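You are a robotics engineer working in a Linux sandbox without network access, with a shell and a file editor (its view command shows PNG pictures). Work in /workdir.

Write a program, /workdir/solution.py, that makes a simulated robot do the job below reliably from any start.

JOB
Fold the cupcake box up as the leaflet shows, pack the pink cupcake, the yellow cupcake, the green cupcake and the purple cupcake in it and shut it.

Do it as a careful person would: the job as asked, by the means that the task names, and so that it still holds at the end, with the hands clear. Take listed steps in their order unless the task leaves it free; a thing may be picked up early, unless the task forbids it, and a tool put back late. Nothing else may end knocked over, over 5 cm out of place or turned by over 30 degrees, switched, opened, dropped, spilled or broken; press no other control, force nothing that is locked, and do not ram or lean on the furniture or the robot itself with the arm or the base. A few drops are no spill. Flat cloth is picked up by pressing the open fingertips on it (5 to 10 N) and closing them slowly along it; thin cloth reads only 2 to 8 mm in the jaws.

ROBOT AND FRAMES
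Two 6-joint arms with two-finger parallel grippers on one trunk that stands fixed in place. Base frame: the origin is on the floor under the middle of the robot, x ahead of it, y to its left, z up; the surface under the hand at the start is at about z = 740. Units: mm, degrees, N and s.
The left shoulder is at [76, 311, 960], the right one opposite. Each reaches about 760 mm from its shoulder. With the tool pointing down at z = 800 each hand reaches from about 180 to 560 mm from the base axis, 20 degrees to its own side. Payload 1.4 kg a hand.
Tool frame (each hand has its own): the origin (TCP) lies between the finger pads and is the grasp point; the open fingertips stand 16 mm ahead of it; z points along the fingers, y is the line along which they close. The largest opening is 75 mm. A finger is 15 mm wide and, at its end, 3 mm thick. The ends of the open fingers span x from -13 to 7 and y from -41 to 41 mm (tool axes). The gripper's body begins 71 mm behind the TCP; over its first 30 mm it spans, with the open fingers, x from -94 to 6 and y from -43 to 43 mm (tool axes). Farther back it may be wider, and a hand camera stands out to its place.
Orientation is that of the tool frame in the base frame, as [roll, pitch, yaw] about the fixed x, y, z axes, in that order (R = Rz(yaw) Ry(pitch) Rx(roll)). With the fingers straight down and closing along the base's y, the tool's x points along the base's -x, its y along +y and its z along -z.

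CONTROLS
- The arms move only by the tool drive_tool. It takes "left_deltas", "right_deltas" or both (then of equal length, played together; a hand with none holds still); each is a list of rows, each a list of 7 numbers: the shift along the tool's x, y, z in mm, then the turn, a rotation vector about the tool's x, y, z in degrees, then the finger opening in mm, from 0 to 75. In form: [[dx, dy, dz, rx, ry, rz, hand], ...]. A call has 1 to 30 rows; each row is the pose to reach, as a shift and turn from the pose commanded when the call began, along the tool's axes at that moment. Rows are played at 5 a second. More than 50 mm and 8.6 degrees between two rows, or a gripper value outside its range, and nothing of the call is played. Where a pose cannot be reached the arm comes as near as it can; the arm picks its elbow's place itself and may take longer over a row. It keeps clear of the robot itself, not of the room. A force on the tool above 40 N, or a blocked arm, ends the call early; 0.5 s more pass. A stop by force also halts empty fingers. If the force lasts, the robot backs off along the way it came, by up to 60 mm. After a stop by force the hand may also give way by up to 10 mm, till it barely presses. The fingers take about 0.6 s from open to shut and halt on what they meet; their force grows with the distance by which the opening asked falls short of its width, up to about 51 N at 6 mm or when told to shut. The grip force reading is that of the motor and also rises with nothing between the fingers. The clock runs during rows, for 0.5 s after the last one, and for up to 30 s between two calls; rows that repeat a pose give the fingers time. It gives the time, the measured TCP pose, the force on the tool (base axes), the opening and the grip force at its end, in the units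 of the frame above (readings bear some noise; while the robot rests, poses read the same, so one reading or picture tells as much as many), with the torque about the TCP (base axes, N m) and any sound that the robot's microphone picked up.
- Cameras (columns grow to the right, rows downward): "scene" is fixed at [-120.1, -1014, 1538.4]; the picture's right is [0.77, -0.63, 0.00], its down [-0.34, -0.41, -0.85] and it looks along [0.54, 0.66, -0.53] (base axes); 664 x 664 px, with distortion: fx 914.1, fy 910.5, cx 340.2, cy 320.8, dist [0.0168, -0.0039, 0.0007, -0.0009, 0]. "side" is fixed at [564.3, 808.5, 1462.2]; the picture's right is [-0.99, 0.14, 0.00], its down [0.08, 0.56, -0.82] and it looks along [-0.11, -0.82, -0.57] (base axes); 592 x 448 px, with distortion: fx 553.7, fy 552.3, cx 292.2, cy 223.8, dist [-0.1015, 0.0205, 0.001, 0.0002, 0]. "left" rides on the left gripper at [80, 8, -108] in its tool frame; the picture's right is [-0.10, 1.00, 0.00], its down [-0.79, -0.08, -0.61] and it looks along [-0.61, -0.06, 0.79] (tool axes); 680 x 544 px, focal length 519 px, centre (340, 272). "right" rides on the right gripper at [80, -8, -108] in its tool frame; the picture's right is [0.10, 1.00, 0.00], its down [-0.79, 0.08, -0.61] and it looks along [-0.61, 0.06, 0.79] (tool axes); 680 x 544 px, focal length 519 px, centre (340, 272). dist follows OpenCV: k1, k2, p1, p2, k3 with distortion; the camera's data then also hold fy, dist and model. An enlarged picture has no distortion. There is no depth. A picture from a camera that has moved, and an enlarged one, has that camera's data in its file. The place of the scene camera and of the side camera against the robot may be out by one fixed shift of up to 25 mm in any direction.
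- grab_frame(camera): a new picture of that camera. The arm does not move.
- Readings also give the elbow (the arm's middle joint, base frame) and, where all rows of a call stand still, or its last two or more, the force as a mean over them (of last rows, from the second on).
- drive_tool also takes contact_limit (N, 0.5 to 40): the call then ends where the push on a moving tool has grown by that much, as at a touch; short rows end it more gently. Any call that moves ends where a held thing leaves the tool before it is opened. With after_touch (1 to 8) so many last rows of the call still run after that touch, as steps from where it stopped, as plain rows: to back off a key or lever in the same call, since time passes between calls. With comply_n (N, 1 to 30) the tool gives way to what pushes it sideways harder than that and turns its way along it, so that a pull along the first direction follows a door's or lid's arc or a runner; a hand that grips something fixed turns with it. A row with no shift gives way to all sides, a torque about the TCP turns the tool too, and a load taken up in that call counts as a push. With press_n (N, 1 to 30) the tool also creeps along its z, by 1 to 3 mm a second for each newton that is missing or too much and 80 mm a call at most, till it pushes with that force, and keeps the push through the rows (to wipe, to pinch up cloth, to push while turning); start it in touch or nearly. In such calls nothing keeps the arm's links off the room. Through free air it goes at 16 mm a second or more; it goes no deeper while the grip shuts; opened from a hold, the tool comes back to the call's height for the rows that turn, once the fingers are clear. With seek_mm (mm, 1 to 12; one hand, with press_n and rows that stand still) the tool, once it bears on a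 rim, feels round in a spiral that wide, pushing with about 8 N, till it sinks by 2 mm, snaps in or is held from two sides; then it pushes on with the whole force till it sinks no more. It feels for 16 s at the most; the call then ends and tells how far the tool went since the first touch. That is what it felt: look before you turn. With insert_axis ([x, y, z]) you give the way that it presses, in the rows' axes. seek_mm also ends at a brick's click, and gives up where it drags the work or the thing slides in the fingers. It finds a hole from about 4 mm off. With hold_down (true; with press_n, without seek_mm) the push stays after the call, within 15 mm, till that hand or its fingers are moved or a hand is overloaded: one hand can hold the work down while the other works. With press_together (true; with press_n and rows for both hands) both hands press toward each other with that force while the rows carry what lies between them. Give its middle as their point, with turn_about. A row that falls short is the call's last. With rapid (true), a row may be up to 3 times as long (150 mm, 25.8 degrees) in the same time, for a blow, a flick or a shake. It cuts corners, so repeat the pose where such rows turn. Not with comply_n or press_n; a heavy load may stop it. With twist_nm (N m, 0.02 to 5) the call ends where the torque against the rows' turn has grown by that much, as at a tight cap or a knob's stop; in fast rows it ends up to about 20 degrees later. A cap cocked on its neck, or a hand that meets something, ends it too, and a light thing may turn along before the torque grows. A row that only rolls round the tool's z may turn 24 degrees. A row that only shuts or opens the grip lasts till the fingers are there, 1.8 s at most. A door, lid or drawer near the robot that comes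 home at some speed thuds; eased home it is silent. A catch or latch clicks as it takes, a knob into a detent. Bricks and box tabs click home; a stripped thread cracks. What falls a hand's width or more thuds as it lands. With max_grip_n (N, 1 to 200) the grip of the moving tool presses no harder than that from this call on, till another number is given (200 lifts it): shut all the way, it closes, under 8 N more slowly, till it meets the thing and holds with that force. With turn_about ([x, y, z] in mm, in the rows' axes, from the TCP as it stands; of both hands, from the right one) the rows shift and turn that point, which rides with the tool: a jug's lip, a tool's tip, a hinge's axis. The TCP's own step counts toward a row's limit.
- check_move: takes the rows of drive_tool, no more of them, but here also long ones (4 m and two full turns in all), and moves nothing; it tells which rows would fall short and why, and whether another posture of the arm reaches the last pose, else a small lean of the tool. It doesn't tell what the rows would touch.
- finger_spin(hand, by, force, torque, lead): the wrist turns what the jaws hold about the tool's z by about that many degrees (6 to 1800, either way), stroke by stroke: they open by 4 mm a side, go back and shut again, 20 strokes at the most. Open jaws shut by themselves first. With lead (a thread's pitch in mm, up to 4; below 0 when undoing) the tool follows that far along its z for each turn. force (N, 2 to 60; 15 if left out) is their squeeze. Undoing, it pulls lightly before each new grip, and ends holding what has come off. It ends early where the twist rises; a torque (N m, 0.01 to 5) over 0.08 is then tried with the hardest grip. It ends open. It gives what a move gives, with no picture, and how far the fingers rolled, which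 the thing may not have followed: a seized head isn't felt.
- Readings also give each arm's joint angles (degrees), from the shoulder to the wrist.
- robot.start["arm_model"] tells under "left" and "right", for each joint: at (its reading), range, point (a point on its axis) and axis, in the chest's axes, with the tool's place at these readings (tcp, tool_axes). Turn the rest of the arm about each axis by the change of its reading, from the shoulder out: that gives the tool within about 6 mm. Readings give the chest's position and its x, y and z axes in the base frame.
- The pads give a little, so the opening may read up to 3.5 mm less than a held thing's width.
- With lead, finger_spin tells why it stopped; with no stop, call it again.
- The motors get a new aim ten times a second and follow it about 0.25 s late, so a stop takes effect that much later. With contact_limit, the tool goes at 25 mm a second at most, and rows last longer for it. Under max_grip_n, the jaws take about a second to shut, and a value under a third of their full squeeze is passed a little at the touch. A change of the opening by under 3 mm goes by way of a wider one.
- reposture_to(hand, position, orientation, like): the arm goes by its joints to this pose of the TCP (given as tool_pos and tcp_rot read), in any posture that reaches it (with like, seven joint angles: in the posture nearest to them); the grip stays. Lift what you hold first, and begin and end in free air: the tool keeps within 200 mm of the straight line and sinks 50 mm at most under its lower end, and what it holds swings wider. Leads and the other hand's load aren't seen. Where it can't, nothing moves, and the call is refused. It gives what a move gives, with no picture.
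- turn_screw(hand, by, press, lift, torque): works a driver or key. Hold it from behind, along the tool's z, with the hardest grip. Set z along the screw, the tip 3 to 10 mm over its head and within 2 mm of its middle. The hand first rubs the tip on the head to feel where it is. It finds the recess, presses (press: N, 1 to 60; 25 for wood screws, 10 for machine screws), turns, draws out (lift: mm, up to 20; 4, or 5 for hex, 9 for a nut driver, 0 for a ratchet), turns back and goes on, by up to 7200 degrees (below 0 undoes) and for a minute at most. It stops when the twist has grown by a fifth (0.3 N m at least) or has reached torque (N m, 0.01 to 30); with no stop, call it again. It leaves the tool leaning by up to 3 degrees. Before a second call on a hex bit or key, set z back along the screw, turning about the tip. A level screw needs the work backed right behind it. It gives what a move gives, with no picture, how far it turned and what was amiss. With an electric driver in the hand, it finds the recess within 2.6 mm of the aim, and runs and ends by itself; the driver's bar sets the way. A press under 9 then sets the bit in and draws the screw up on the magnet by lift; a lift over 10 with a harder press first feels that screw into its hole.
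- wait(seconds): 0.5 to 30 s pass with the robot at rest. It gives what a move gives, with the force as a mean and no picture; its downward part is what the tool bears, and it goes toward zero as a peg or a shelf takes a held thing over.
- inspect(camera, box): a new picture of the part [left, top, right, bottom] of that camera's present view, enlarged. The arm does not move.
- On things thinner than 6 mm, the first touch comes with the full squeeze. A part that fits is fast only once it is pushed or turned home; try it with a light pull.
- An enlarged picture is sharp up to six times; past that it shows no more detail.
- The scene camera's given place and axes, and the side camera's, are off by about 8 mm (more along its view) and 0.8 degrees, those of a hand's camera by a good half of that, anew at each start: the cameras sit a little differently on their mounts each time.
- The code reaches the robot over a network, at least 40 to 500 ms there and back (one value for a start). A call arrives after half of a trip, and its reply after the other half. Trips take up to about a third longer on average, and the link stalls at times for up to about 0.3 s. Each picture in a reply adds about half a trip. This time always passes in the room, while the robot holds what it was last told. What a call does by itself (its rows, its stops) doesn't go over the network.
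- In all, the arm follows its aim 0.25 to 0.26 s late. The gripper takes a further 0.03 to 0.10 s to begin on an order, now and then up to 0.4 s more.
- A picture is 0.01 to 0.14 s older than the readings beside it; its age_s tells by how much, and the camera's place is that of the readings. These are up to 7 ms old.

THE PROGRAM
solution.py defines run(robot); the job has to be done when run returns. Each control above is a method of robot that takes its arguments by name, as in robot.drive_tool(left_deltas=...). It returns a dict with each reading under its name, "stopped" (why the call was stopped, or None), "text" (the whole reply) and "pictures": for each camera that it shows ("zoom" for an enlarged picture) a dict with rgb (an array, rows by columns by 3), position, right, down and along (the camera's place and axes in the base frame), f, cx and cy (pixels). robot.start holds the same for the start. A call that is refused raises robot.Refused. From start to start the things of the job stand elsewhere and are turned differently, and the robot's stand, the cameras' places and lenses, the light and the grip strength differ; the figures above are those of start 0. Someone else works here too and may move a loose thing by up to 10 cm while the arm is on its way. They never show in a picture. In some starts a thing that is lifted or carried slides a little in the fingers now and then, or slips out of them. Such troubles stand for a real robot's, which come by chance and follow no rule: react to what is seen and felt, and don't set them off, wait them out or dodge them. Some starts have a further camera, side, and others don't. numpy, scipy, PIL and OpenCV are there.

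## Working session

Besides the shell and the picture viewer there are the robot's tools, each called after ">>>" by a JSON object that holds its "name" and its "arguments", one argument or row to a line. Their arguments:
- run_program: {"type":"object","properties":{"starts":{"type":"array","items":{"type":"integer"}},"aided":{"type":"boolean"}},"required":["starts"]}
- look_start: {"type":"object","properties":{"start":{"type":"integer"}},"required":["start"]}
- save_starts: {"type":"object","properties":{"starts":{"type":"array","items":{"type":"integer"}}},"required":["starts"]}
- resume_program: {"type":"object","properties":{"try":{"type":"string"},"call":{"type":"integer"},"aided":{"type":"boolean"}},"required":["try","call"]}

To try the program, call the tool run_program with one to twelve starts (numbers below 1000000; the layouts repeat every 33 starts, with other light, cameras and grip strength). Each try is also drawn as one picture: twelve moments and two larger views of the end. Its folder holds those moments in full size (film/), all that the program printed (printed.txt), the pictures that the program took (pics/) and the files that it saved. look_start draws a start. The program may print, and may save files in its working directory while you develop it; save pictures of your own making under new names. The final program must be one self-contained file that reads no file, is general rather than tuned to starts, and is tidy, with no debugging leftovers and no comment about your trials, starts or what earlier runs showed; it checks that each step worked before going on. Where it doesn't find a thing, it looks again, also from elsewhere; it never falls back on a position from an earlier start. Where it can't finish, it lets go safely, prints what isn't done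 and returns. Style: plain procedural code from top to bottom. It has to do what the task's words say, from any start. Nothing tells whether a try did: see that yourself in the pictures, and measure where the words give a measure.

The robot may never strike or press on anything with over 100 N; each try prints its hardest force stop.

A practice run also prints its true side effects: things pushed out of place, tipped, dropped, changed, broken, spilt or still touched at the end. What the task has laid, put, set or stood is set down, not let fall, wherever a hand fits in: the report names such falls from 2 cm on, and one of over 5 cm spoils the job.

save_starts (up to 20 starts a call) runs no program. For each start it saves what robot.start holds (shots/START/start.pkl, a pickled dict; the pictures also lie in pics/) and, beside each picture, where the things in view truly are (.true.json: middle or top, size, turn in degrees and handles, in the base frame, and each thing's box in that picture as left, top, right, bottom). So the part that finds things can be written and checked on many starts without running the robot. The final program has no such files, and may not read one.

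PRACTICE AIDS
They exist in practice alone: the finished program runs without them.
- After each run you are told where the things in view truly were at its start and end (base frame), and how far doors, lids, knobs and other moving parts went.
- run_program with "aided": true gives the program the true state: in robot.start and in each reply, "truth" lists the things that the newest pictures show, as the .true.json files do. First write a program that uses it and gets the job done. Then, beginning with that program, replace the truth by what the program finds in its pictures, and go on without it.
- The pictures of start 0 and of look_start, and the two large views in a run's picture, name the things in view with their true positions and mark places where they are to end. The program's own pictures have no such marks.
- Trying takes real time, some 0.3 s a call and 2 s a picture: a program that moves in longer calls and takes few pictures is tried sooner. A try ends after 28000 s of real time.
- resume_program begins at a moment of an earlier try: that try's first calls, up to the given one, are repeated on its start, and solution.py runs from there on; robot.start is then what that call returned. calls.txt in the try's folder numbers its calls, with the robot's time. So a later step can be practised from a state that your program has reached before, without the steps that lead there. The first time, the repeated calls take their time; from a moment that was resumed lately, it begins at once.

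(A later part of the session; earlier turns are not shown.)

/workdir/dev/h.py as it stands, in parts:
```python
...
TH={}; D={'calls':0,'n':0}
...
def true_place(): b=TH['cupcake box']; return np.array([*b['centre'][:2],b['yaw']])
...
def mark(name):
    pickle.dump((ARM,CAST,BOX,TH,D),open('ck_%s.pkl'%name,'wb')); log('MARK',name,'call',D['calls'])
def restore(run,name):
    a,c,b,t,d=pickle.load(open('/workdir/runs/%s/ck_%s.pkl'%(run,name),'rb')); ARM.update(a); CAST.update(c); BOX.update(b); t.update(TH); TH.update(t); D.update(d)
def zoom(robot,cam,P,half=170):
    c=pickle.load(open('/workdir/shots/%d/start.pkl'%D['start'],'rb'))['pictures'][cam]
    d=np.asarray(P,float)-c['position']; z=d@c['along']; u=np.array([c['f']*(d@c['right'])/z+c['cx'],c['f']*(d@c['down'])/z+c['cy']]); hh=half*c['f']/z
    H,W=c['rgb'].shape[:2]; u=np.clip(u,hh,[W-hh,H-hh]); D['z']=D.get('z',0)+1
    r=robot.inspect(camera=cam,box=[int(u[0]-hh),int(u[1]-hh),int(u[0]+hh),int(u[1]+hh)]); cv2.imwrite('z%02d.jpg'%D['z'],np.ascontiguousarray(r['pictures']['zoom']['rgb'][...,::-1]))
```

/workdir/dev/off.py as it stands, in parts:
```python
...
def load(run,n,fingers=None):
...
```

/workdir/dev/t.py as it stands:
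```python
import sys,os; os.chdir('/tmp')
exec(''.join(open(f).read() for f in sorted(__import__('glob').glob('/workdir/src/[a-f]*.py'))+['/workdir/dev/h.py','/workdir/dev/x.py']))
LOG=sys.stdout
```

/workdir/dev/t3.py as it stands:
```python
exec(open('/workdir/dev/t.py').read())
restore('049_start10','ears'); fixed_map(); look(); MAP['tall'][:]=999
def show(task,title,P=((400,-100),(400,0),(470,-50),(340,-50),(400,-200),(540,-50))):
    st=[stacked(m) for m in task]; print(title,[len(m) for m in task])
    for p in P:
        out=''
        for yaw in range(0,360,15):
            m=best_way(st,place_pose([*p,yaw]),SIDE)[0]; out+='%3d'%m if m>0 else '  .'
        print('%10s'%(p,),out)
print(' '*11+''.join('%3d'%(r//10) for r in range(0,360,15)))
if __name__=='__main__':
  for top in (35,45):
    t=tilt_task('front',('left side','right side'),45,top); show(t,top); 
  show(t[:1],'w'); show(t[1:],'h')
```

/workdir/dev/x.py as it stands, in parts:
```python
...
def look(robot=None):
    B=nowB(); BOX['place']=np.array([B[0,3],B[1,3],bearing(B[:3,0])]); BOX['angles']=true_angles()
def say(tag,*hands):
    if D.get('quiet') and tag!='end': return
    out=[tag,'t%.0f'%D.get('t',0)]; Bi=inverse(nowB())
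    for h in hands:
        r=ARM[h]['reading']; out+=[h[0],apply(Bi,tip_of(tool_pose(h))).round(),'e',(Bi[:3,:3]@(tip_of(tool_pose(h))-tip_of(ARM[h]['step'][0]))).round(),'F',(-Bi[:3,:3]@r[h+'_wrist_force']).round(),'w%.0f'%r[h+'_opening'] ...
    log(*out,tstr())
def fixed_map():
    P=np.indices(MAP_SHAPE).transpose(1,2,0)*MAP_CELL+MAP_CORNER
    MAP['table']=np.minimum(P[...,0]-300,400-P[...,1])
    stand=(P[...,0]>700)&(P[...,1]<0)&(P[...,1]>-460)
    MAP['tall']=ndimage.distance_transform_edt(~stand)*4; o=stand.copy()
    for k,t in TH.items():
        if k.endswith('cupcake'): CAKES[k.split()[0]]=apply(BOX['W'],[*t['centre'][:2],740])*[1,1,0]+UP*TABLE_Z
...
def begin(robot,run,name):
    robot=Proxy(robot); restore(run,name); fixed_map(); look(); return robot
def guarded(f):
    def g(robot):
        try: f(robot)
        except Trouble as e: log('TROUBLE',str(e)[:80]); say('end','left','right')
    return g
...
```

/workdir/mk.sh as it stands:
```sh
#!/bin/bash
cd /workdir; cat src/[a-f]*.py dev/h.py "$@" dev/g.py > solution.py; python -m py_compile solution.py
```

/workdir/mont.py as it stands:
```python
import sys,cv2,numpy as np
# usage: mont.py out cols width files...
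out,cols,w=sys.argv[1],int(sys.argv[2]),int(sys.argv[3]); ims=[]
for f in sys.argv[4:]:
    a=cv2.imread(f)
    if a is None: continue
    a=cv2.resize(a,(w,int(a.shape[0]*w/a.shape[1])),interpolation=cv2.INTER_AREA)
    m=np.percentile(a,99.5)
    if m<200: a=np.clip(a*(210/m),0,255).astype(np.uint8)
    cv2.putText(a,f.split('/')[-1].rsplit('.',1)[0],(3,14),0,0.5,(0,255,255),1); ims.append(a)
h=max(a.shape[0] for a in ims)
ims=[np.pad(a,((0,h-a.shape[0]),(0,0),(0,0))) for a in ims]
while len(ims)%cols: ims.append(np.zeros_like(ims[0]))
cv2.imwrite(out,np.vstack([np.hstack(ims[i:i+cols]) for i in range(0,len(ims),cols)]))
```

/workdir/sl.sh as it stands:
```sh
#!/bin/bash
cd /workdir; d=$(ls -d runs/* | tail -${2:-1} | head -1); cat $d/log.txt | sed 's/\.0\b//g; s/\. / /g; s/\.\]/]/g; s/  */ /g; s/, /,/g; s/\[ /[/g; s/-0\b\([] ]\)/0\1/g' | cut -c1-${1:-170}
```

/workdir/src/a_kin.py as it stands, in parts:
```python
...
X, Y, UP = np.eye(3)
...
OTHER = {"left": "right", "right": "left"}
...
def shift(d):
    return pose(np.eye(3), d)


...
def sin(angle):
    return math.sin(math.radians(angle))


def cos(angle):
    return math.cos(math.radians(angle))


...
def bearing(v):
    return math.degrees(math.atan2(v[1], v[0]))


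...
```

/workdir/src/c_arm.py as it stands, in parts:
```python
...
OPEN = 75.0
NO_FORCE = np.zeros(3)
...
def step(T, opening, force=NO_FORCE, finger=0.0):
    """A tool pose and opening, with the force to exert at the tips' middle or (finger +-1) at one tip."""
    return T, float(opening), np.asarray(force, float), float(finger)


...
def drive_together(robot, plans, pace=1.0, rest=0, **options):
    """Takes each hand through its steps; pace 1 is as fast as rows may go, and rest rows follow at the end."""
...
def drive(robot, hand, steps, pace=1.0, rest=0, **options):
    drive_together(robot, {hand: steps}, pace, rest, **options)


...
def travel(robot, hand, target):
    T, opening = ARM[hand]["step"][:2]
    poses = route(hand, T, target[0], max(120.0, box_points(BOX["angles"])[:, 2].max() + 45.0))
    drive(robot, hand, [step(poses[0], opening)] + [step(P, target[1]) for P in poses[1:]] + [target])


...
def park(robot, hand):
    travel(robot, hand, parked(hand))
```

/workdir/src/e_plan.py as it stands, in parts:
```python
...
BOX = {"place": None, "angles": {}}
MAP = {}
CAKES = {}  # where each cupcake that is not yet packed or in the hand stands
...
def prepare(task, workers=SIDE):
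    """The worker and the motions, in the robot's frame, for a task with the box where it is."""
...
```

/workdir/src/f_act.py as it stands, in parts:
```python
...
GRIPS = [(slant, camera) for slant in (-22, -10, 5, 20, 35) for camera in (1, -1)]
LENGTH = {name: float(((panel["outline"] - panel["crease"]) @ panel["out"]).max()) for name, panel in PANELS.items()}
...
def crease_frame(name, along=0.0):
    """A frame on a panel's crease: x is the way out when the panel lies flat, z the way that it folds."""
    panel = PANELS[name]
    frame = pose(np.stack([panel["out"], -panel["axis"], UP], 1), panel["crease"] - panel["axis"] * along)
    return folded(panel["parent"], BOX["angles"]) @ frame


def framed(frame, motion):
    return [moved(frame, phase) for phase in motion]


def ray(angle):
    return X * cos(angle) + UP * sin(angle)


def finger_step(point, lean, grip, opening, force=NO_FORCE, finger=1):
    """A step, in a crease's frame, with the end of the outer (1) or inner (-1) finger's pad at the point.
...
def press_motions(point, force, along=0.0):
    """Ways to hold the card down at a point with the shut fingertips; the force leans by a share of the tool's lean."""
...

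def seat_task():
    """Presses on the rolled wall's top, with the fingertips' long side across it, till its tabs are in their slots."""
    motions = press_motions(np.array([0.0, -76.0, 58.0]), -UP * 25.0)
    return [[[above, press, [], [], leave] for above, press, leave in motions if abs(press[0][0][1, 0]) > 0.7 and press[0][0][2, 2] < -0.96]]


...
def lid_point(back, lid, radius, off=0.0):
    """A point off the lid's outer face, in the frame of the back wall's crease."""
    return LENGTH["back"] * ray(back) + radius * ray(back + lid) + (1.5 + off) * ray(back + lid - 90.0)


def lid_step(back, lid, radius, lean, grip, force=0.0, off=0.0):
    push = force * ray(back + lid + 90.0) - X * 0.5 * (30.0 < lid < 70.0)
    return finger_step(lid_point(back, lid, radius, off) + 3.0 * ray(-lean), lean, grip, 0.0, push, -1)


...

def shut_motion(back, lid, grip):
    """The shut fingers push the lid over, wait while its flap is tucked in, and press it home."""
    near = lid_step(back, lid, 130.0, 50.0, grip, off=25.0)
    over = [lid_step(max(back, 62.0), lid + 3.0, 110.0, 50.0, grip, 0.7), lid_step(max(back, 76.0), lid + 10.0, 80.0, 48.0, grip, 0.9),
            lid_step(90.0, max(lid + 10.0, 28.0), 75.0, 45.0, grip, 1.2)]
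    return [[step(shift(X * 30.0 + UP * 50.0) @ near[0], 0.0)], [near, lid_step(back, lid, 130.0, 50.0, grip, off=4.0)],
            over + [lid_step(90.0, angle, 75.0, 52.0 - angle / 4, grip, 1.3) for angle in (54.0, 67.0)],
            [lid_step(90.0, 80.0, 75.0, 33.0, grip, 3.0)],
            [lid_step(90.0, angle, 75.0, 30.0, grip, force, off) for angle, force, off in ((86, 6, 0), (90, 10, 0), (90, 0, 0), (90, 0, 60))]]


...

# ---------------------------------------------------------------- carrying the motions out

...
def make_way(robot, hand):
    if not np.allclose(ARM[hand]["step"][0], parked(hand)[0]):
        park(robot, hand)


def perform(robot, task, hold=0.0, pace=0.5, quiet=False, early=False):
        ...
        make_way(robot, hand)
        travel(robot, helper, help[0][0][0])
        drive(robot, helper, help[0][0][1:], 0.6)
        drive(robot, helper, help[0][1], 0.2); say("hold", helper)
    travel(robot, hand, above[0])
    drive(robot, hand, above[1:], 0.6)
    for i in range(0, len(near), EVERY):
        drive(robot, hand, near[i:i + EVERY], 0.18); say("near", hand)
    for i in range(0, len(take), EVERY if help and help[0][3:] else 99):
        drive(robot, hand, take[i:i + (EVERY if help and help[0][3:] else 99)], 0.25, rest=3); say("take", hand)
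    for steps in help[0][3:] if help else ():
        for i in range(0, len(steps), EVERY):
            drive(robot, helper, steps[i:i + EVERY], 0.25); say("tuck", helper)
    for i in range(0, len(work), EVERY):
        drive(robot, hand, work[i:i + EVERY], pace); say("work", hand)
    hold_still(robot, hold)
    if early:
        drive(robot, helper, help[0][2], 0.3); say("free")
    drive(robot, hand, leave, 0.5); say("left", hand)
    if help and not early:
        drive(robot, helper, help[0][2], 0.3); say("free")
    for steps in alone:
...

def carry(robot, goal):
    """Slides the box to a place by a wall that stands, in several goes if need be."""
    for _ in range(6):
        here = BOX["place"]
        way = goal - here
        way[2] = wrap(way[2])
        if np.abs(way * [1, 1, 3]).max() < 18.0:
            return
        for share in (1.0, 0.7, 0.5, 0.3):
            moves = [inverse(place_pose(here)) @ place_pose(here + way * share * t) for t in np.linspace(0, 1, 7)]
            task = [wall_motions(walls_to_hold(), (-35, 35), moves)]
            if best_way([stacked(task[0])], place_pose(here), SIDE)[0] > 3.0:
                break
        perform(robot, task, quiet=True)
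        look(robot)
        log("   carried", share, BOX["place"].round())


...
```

```bash
cd /workdir; ./sl.sh 130 | grep -v '^free\| way\|^near\|^hold' | tail -n +10
```

```text
== raise_task (50,) [10,78]
 place [361 -243 -150] -> [[361,-243,-150],[440,0,-180]] 32.0s
 carried 1 [443 -3 179]
take t1238 r [65 241 28] e [-2 0 2] F [-1 -1 -2] w2 
work t1240 r [66 224 75] e [-1 1 -5] F [1 -1 2] w2 L=7 
work t1242 r [68 190 120] e [0 2 -4] F [-1 -1 2] w2 L=5 
work t1243 r [69 168 136] e [1 3 -4] F [-3 -2 1] w2 
left t1249 r [62 237 126] e [0 -2 -5] F [-1 0 0] w30 L=-1 
== bend_task () [8,14]
 place [444 -4 179] -> [[444,-4,179],[480,-160,15]] 9.6s
 carried 1 [479 -158 15]
work t1311 l [0 225 123] e [0 0 1] F [0 -1 1] w0 L=6 
work t1314 l [0 95 187] e [0 -1 3] F [2 -2 1] w0 L=10 B=80 
work t1317 l [0 28 175] e [0 -2 4] F [1 -4 -1] w0 L=26 B=90 
left t1324 l [1 266 156] e [1 -2 -1] F [-1 1 1] w0 L=10 B=41 
end t1335 
[array([479.1,-157.6,15 ]),array([440.,80.,165])]
 carried 0.5 [469 -37 89]
 carried 1 [438 91 167]
MARK bent call 458
 transfer pink [623.9 93.8 740 ] [460.3 45.5 743 ] left -35 margin 7
at t1384 l [-186 -45 17] e [-2 0 7] F [1 0 1] w75 box(449,79,741,166 t0) B=38 rs=91 
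grip t1388 l [-186 -44 15] e [-3 1 5] F [1 1 -1] w42 
up t1390 l [-180 -45 18] e [3 0 -8] F [0 0 0] w42 
[-1.2,-0.3,-0.6]
over t1398 l [-33 41 86] e [-1 -1 2] F [-2 0 0] w42 
down t1401 l [-30 40 16] e [2 -2 3] F [-1 0 -2] w42 
open t1403 l [-30 43 18] e [-1 0 5] F [0 1 1] w54 box(453,79,741,165 t0) L=9 
pink [-30.7 37.3 24 ] 0
 transfer yellow [385.5 293.9 740 ] [401.4 60.7 743 ] left 0 margin 12
at t1412 l [104 -182 13] e [-3 1 3] F [0 -1 -2] w74 
grip t1417 l [106 -182 12] e [-1 1 2] F [1 0 -1] w41 
up t1418 l [109 -182 24] e [2 2 -2] F [1 0 1] w41 
[0.4,0.9,-1.2]
over t1428 l [31 41 85] e [-1 -1 1] F [-2 1 0] w41 
down t1432 l [33 40 15] e [1 -2 2] F [-1 0 -4] w41 
open t1434 l [33 41 14] e [1 -1 1] F [0 1 1] w54 
yellow [30.8 43.5 24 ] 0
 transfer green [626.3 249.9 740 ] [479 107.3 743 ] left -35 margin 12
at t1445 l [-145 -199 16] e [-2 0 6] F [0 -1 1] w75 
grip t1449 l [-144 -199 12] e [-1 0 2] F [0 0 0] w42 
up t1450 l [-140 -197 17] e [4 2 -9] F [0 0 1] w42 
[0.1,-0.3,-0.2]
over t1456 l [-34 -25 81] e [1 0 -3] F [0 0 1] w42 
down t1460 l [-31 -25 14] e [4 0 0] F [0 1 -3] w42 
open t1462 l [-37 -25 17] e [-1 0 4] F [0 -1 0] w54 
green [-31.9 -24.1 24 ] 0
 transfer purple [428.4 363.6 740 ] [416.9 122.8 743 ] left 0 margin 12
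at t1470 l [81 -261 12] e [-2 0 2] F [0 1 0] w75 
grip t1475 l [82 -261 10] e [-1 1 0] F [0 0 0] w42 
up t1476 l [85 -260 22] e [2 2 -4] F [0 0 2] w42 
[-0.8,0.3,-0.5]
over t1483 l [34 -25 86] e [-1 0 2] F [-2 1 1] w42 
down t1486 l [35 -25 12] e [0 0 -1] F [0 0 -2] w42 
open t1488 l [34 -25 13] e [-1 0 0] F [-1 0 0] w54 
purple [34.9 -25.9 24 ] 0
MARK packed call 502
== shut_task () [8,8]
 place [442 91 166] -> [] 0.2s
take t1510 r [0 140 156] e [0 -2 3] F [-1 0 0] w0 L=12 B=63 
take t1513 r [1 91 136] e [1 -1 4] F [0 -2 0] w0 L=15 B=79 
take t1515 r [0 49 125] e [0 -2 4] F [-1 -2 -1] w0 L=28 B=90 
take t1517 r [1 23 104] e [1 -2 4] F [-1 -2 -1] w0 L=53 
take t1519 r [1 14 89] e [1 -3 3] F [-1 -2 -2] w0 L=67 
tuck t1521 l [-1 -131 55] e [-1 0 1] F [-1 -1 0] w0 
tuck t1523 l [1 -136 124] e [1 0 -5] F [1 0 0] w0 lbe=92 
tuck t1524 l [2 -101 121] e [1 -1 -1] F [1 0 0] w0 box(454,80,741,165 t0) 
tuck t1525 l [0 -93 110] e [-1 -1 4] F [-1 -1 0] w0 
tuck t1526 l [-1 -89 99] e [0 0 3] F [0 0 -1] w0 box(453,79,741,166 t0) L=69 P=53 B=90 
tuck t1528 l [-1 -82 90] e [1 2 1] F [-1 1 -1] w0 box(452,75,741,166 t0) L=74 P=61 B=86 
tuck t1529 l [0 -79 86] e [1 5 1] F [2 3 0] w0 box(450,66,741,166 t0) L=76 P=66 
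tuck t1529 l [0 -83 81] e [1 7 6] F [1 2 -1] w0 box(449,61,741,166 t0) L=78 P=59 
work t1531 r [2 -7 66] e [2 1 -3] F [-1 -2 -3] w0 box(448,60,741,166 t0) L=87 P=39 B=88 
left t1536 r [3 -5 111] e [0 2 -5] F [0 -2 0] w0 box(451,62,741,166 t0) L=67 P=35 B=84 
end t1544 box(453,61,741,166 t0) L=52 P=39 
end t1574 
MARK shut call 528
```

```bash
cd /workdir
python - <<'EOF'
s=open('src/f_act.py').read()
i=s.index("def shut_motion"); j=s.index("# ---------------------------------------------------------------- carrying the motions out")
s=s[:i]+'''def tuck_states(flap):
    """The lid's and its flap's angle while the flap is tucked in, and the force that the flap then takes."""
    states = [(61.0, flap), (63.0, (2.0 * flap + 108.0) / 3.0), (65.0, (flap + 216.0) / 3.0), (67.0, 108.0), (74.0, 106.0), (81.0, 104.0)]
    return [(lid, angle, min(5.0, (angle - flap) / 11.0)) for lid, angle in states]


def shut_motion(back, lid, flap, grip):
    """The shut fingers push the lid over; then one stays on it while the other backs the box up against the tucking hand."""
    def astride(angle, forward=0.0, down=1.2, behind=2.5):
        point = lid_point(90.0, angle, 55.0) + X * 2.0
        span = X * behind + UP * 44.0 - point
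        return finger_step(point, bearing([span[0], -span[2]]), grip, np.linalg.norm(span), -X * forward - UP * down, -1)

    near = lid_step(back, lid, 130.0, 50.0, grip, off=25.0)
    over = [lid_step(max(back, 62.0), lid + 3.0, 110.0, 50.0, grip, 0.7), lid_step(max(back, 76.0), lid + 10.0, 80.0, 48.0, grip, 0.9),
            lid_step(90.0, max(lid + 10.0, 28.0), 65.0, 45.0, grip, 1.2), lid_step(90.0, max(lid, 56.0), 55.0, 40.0, grip, 1.5)]
    return [[step(shift(X * 30.0 + UP * 50.0) @ near[0], 0.0)], [near, lid_step(back, lid, 130.0, 50.0, grip, off=4.0)],
            over + [astride(58.0, 0.8)],
            [astride(angle, 0.8 + 0.6 * force * sin(angle + bent - 90.0)) for angle, bent, force in tuck_states(flap)] + [astride(83.0, 0.5, 4.0)],
            [astride(90.0, 0.0, 12.0, 15.0), astride(90.0, 0.0, 0.0, 15.0), step(shift(UP * 60.0) @ astride(90.0, behind=15.0)[0], OPEN)]]


def tuck_motion(flap, grip):
    """The shut fingers back the front wall up while the lid comes over, and then push the lid's flap in behind it."""
    def at(point, force=NO_FORCE):
        return finger_step(point + X * 3.0, 40.0, grip, 0.0, force, -1)

    def on_flap(lid, angle, force=0.0, off=0.0):
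        root = X * (LENGTH["lid"] * sin(lid) - 163.0) + UP * (LENGTH["back"] + LENGTH["lid"] * cos(lid))
        return at(root + 30.0 * ray(90.0 - lid - angle) + (1.5 + off) * ray(180.0 - lid - angle), force * ray(-lid - angle))

    return [[at(X * 40.0 + UP * 100.0), at(X * 15.0 + UP * 42.0)], [at(X * 1.5 + UP * 42.0)],
            [at(X * 45.0 + UP * 50.0), at(X * 55.0 + UP * 150.0), on_flap(58.0, flap, off=18.0)],
            [on_flap(*state) for state in tuck_states(flap)] + [at(X * 3.0 + UP * 70.0)],
            [at(X * 45.0 + UP * 110.0)]]


def shut_task():
    back, lid, flap = (BOX["angles"][name] for name in ("back", "lid", "flap"))
    return [[framed(crease_frame("back"), shut_motion(back, lid, flap, grip)) for grip in GRIPS[:8]],
            [framed(crease_frame("front"), tuck_motion(flap, grip)) for grip in GRIPS[:8]]]


'''+s[j:]
s=s.replace('''    for i in range(0, len(take), EVERY if help and help[0][3:] else 99):
        drive(robot, hand, take[i:i + (EVERY if help and help[0][3:] else 99)], 0.25, rest=3); say("take", hand)
    for steps in help[0][3:] if help else ():
        for i in range(0, len(steps), EVERY):
            drive(robot, helper, steps[i:i + EVERY], 0.25); say("tuck", helper)
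''','''    if take:
        drive(robot, hand, take, 0.2, rest=3); say("take", hand)
''')
s=s.replace('''def carry(robot, goal):''','''def shut_lid(robot):
    hand, (above, near, over, follow, press), (beside, back_up, reach, tuck, away) = prepare(shut_task())
    helper = OTHER[hand]
    make_way(robot, hand)
    travel(robot, helper, beside[0])
    drive(robot, helper, beside[1:] + back_up, 0.25); say("hold", helper)
    travel(robot, hand, above[0])
    drive(robot, hand, near + over, 0.22); say("over", hand)
    drive(robot, helper, reach, 0.4); say("reach", helper)
    for a, b in zip(follow, tuck):
        drive_together(robot, {hand: [a], helper: [b]}, 0.15); say("tuck", hand, helper)
    drive(robot, helper, away, 0.4); say("away", hand)
    for a in press:
        drive(robot, hand, [a], 0.2); say("press", hand)


def carry(robot, goal):''')
open('src/f_act.py','w').write(s)
EOF
cat > dev/t6.py <<'EOF'
__name__='x'; exec(open('/workdir/dev/t3.py').read())
TH.clear(); restore('069_start10','packed'); look(); fixed_map(); MAP['tall'][:]=999; CAKES.clear()
P=((400,-250),(400,-100),(400,0),(440,80),(480,-100),(480,0))
show(shut_task(),'shut',P)
EOF
python dev/t6.py
cat > dev/e17.py <<'EOF'
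def run(robot):
    robot=begin(robot,'069_start10','packed'); D['start']=10; CAKES.clear()
    shut_lid(robot); park(robot,'left'); park(robot,'right'); say('end'); robot.wait(seconds=30); robot.grab_frame(camera='scene'); say('end'); mark('shut')
    zoom(robot,'scene',[*true_place()[:2],790],150)
run=guarded(run)
EOF
./mk.sh dev/x.py dev/e17.py
```

```text
             0  1  3  4  6  7  9 10 12 13 15 16 18 19 21 22 24 25 27 28 30 31 33 34
shut [8, 8]
(400, -250)   .  .  .  .  .  .  .  .  .  .  .  .  .  .  .  .  .  .  .  .  .  .  .  .
(400, -100)  12 12  6  .  .  .  .  .  .  .  4 10 10  .  .  .  .  .  .  .  .  .  . 12
  (400, 0)  13 14  6  .  .  .  .  .  .  .  5 14 12 11  .  .  .  .  .  .  .  .  . 12
 (440, 80)  12 12  7  .  .  .  .  .  .  .  8 10 11 12  .  .  .  .  .  .  .  .  .  .
(480, -100)  11 11  .  .  .  .  .  .  .  .  .  9  9  .  .  .  .  .  .  .  .  .  .  9
  (480, 0)  11 11  .  .  .  .  .  .  .  .  .  9 11  .  .  .  .  .  .  .  .  .  .  1
```

>>> {"name": "resume_program", "arguments": {
  "try": "069_start10",
  "call": 502,
  "aided": true
}}

```text
start 10: the program ran to its end; ended at 1578 s after 22 calls; force stops 0; side effects: none; picture: runs/070_start10/film.png
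truly, at the start (base frame, mm): cupcake box middle [413.0, -6.0, 741.0], turned 173.0 degrees; pink cupcake middle [633.0, 80.0, 761.0], turned -125.0 degrees; cupcake box inside top [413.0, -8.0, 743.0], turned 173.0 degrees; yellow cupcake middle [400.0, 282.0, 761.0], turned 117.0 degrees; green cupcake middle [640.0, 235.0, 761.0], turned -166.0 degrees; purple cupcake middle [444.0, 352.0, 761.0], turned 5.0 degrees; cupcake box right back ear middle [297.0, -99.0, 741.0], turned to 0.0 degrees (shut 90.0, open 0.0); cupcake box right side middle [311.0, 7.0, 741.0], turned to -0.0 degrees (shut 90.0, open 0.0); cupcake box back wall middle [399.0, -113.0, 741.0], turned to -0.0 degrees (shut 90.0, open 0.0); cupcake box right lid wing middle [293.0, -207.0, 741.0], turned to 0.0 degrees (shut 90.0, open 0.0); cupcake box right front ear middle [325.0, 114.0, 741.0], turned to -0.0 degrees (shut 90.0, open 0.0); cupcake box lid middle [385.0, -215.0, 741.0], turned to -0.0 degrees (shut 90.0, open 0.0); cupcake box front wall middle [427.0, 101.0, 741.0], turned to -0.0 degrees (shut 90.0, open 0.0); cupcake box inner wall middle [435.0, 160.0, 741.0], turned to -0.0 degrees (shut 90.0, open 0.0); cupcake box wall top middle [431.0, 131.0, 741.0], turned to -0.0 degrees (shut 90.0, open 0.0); cupcake box left back ear middle [501.0, -126.0, 741.0], turned to 0.0 degrees (shut 90.0, open 0.0)
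truly, at the end (base frame, mm): cupcake box middle [444.0, 52.0, 741.0], turned 166.0 degrees; pink cupcake middle [465.0, 10.0, 764.0], turned 144.0 degrees; cupcake box inside top [444.0, 50.0, 743.0], turned 166.0 degrees; yellow cupcake middle [403.0, 19.0, 764.0], turned -151.0 degrees; green cupcake middle [482.0, 69.0, 764.0], turned -167.0 degrees; purple cupcake middle [417.0, 88.0, 764.0], turned 4.0 degrees; cupcake box wall top middle [464.0, 128.0, 795.0], turned to 87.5 degrees (shut 90.0, open 0.0); cupcake box front wall middle [465.0, 131.0, 768.0], turned to 89.5 degrees (shut 90.0, open 0.0); cupcake box lid flap middle [462.0, 120.0, 766.0], turned to 85.1 degrees (shut 90.0, open 0.0); cupcake box right side middle [371.0, 71.0, 768.0], turned to 90.6 degrees (shut 90.0, open 0.0); cupcake box right lid wing middle [376.0, 64.0, 771.0], turned to 98.3 degrees (shut 90.0, open 0.0)
truly, parts that move: cupcake box right back ear turns from 90 (shut) to 0 (open) degrees: 0 at the start, 0 to 90.1 on the way, 89.5 at the end; cupcake box right side turns from 90 (shut) to 0 (open) degrees: -0 at the start, -0 to 91.1 on the way, 90.6 at the end; cupcake box back wall turns from 90 (shut) to 0 (open) degrees: -0 at the start, -0.1 to 90.5 on the way, 87.8 at the end; cupcake box right lid wing turns from 90 (shut) to 0 (open) degrees: 0 at the start, 0 to 165.5 on the way, 98.3 at the end; cupcake box right front ear turns from 90 (shut) to 0 (open) degrees: -0 at the start, -0 to -0 on the way, -0 at the end; cupcake box lid turns from 90 (shut) to 0 (open) degrees: -0 at the start, -1.1 to 94.7 on the way, 94.7 at the end; cupcake box front wall turns from 90 (shut) to 0 (open) degrees: -0 at the start, -0 to 89.5 on the way, 89.5 at the end; cupcake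 box inner wall turns from 90 (shut) to 0 (open) degrees: -0 at the start, -0 to 91.7 on the way, 91.7 at the end
```

```bash
cd /workdir; ./sl.sh 190
```

```text
 way right [7,6] margin 11
hold t1500 l [-1 -87 46] e [-1 0 1] F [0 1 0] w0 
over t1513 r [-5 41 94] e [-5 -22 27] F [0 2 -5] w61 P=45 L=60 B=90 
reach t1516 l [0 -90 148] e [0 -3 -2] F [3 2 0] w0 
tuck t1518 r [-6 42 91] e [-6 -19 26] F [0 0 -4] w61 l [-2 -86 126] e [-2 0 2] F [1 0 -1] w0 L=61 B=90 lbe=92 
tuck t1520 r [-4 42 88] e [-4 -19 23] F [-3 -2 -4] w61 l [0 -83 108] e [0 0 0] F [0 0 0] w0 P=48 L=70 B=87 
tuck t1521 r [-3 42 87] e [-4 -19 23] F [0 -2 -2] w61 l [1 -74 96] e [2 3 0] F [4 3 0] w0 box(453,79,741,166 t0) P=67 L=74 B=86 rbe=89 lbe=90 
tuck t1522 r [-3 40 87] e [-4 -19 23] F [-1 -3 -5] w61 l [1 -66 91] e [2 3 4] F [2 5 -1] w0 box(453,78,741,166 t0) P=93 
tuck t1524 r [-3 36 81] e [-4 -19 21] F [-1 -3 -3] w60 l [2 -68 75] e [1 6 6] F [0 3 0] w0 box(453,76,741,165 t0) P=96 L=79 rw=99 B=86 
tuck t1527 r [-3 31 75] e [-6 -19 17] F [0 -2 -3] w58 l [1 -72 58] e [1 9 8] F [0 2 -1] w0 box(453,71,741,166 t0) P=91 L=87 lw=97 B=87 
tuck t1529 r [-4 34 72] e [-7 -16 15] F [-1 0 -7] w58 l [1 -94 71] e [1 2 -2] F [1 1 1] w0 
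away t1531 r [-4 34 72] e [-7 -16 16] F [0 1 -5] w58 
press t1534 r [-3 29 62] e [-5 -14 9] F [-1 2 -12] w68 box(449,59,741,166 t0) P=85 L=95 
press t1537 r [-6 25 66] e [-7 -16 13] F [1 2 -2] w69 box(448,57,741,166 t0) 
press t1539 r [0 35 108] e [1 0 -5] F [0 1 0] w73 box(444,52,741,166 t0) 
end t1547 
end t1578 
MARK shut call 523
```

```bash
cd /workdir
python - <<'EOF'
s=open('src/f_act.py').read()
s=s.replace('''    def astride(angle, forward=0.0, down=1.2, behind=2.5):
        point = lid_point(90.0, angle, 55.0) + X * 2.0
        span = X * behind + UP * 44.0 - point''','''    def astride(angle, forward=0.0, down=1.2, behind=3.5, height=43.0):
        point = lid_point(90.0, angle, 55.0) + X * 2.0
        span = X * behind + UP * height - point''')
s=s.replace("lid_step(90.0, max(lid, 56.0), 55.0, 40.0, grip, 1.5)]","lid_step(90.0, max(lid, 56.0), 55.0, 20.0, grip, 1.5)]")
s=s.replace("over + [astride(58.0, 0.8)],","over + [astride(57.0, 0.8, 1.2, 16.0, 66.0), astride(58.0, 0.8, 1.2, 14.0), astride(58.0, 0.8)],")
s=s.replace("[astride(90.0, 0.0, 12.0, 15.0), astride(90.0, 0.0, 0.0, 15.0), step(shift(UP * 60.0) @ astride(90.0, behind=15.0)[0], OPEN)]]",
 "[astride(85.0, 0.0, 5.0, 15.0), astride(85.0, 0.0, 0.0, 15.0), step(shift(UP * 60.0) @ astride(85.0, behind=15.0)[0], OPEN)]]")
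s=s.replace('''def seat_task():
    """Presses on the rolled wall's top, with the fingertips' long side across it, till its tabs are in their slots."""
    motions = press_motions(np.array([0.0, -76.0, 58.0]), -UP * 25.0)''','''def rim_task(y, force):
    """Presses on the rolled wall's top, with the fingertips' long side across it."""
    motions = press_motions(np.array([0.0, y, 58.0]), -UP * force)''')
open('src/f_act.py','w').write(s)
EOF
python mont.py pics/m.png 4 400 $(for s in 4 5 13 16; do ls shots/$s/pics/*_scene.png shots/$s/pics/*_side.png shots/$s/pics/*_left.png shots/$s/pics/*_right.png; done)
python - <<'EOF'
import pickle
print([ (s,list(pickle.load(open(f'/workdir/shots/{s}/start.pkl','rb'))['pictures'])) for s in range(0,20,1) if 'side' not in pickle.load(open(f'/workdir/shots/{s}/start.pkl','rb'))['pictures']])
for s in range(20):
    p=pickle.load(open(f'/workdir/shots/{s}/start.pkl','rb'))['pictures']; print(s,[round(x) for x in p['scene']['position']],p['scene']['rgb'].shape[:2],round(p['scene']['f']),[round(x) for x in p['side']['position']] if 'side' in p else '',end=' | ')
EOF
```

```text
[]
0 [-120, -1014, 1538] (664, 664) 914 [564, 808, 1462] | 1 [178, 497, 1658] (664, 664) 611 [45, -697, 1549] | 2 [6, -768, 1464] (664, 664) 535 [612, -1116, 1682] | 3 [254, -813, 1481] (664, 664) 596 [796, -782, 1908] | 4 [163, -538, 1616] (664, 664) 602 [200, 533, 1895] | 5 [773, 382, 1546] (664, 664) 638 [748, 1026, 2065] | 6 [274, 679, 1554] (664, 664) 813 [159, -810, 1799] | 7 [389, -825, 1388] (664, 664) 613 [-142, -1330, 1805] | 8 [52, -764, 1372] (664, 664) 813 [-266, -1329, 1748] | 9 [16, -714, 1482] (664, 664) 587 [-631, -842, 2014] | 10 [268, -689, 1468] (664, 664) 642 [846, 563, 1467] | 11 [98, -912, 1648] (664, 664) 875 [-520, -989, 1716] | 12 [127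, -676, 1458] (664, 664) 560 [354, 614, 1456] | 13 [-370, -1100, 1982] (664, 664) 914 [136, -1043, 1662] | 14 [586, 1061, 1574] (664, 664) 914 [780, 1827, 2005] | 15 [-151, -884, 2244] (664, 664) 914 [832, -441, 1633] | 16 [868, 316, 1655] (664, 664) 752 [520, 795, 1400] | 17 [111, -1023, 1663] (664, 664) 914 [745, 555, 1815] | 18 [569, 655, 1388] (664, 664) 795 [1278, 442, 1576] | 19 [161, -1173, 1605] (664, 664) 914 [636, 317, 1624] | 
```

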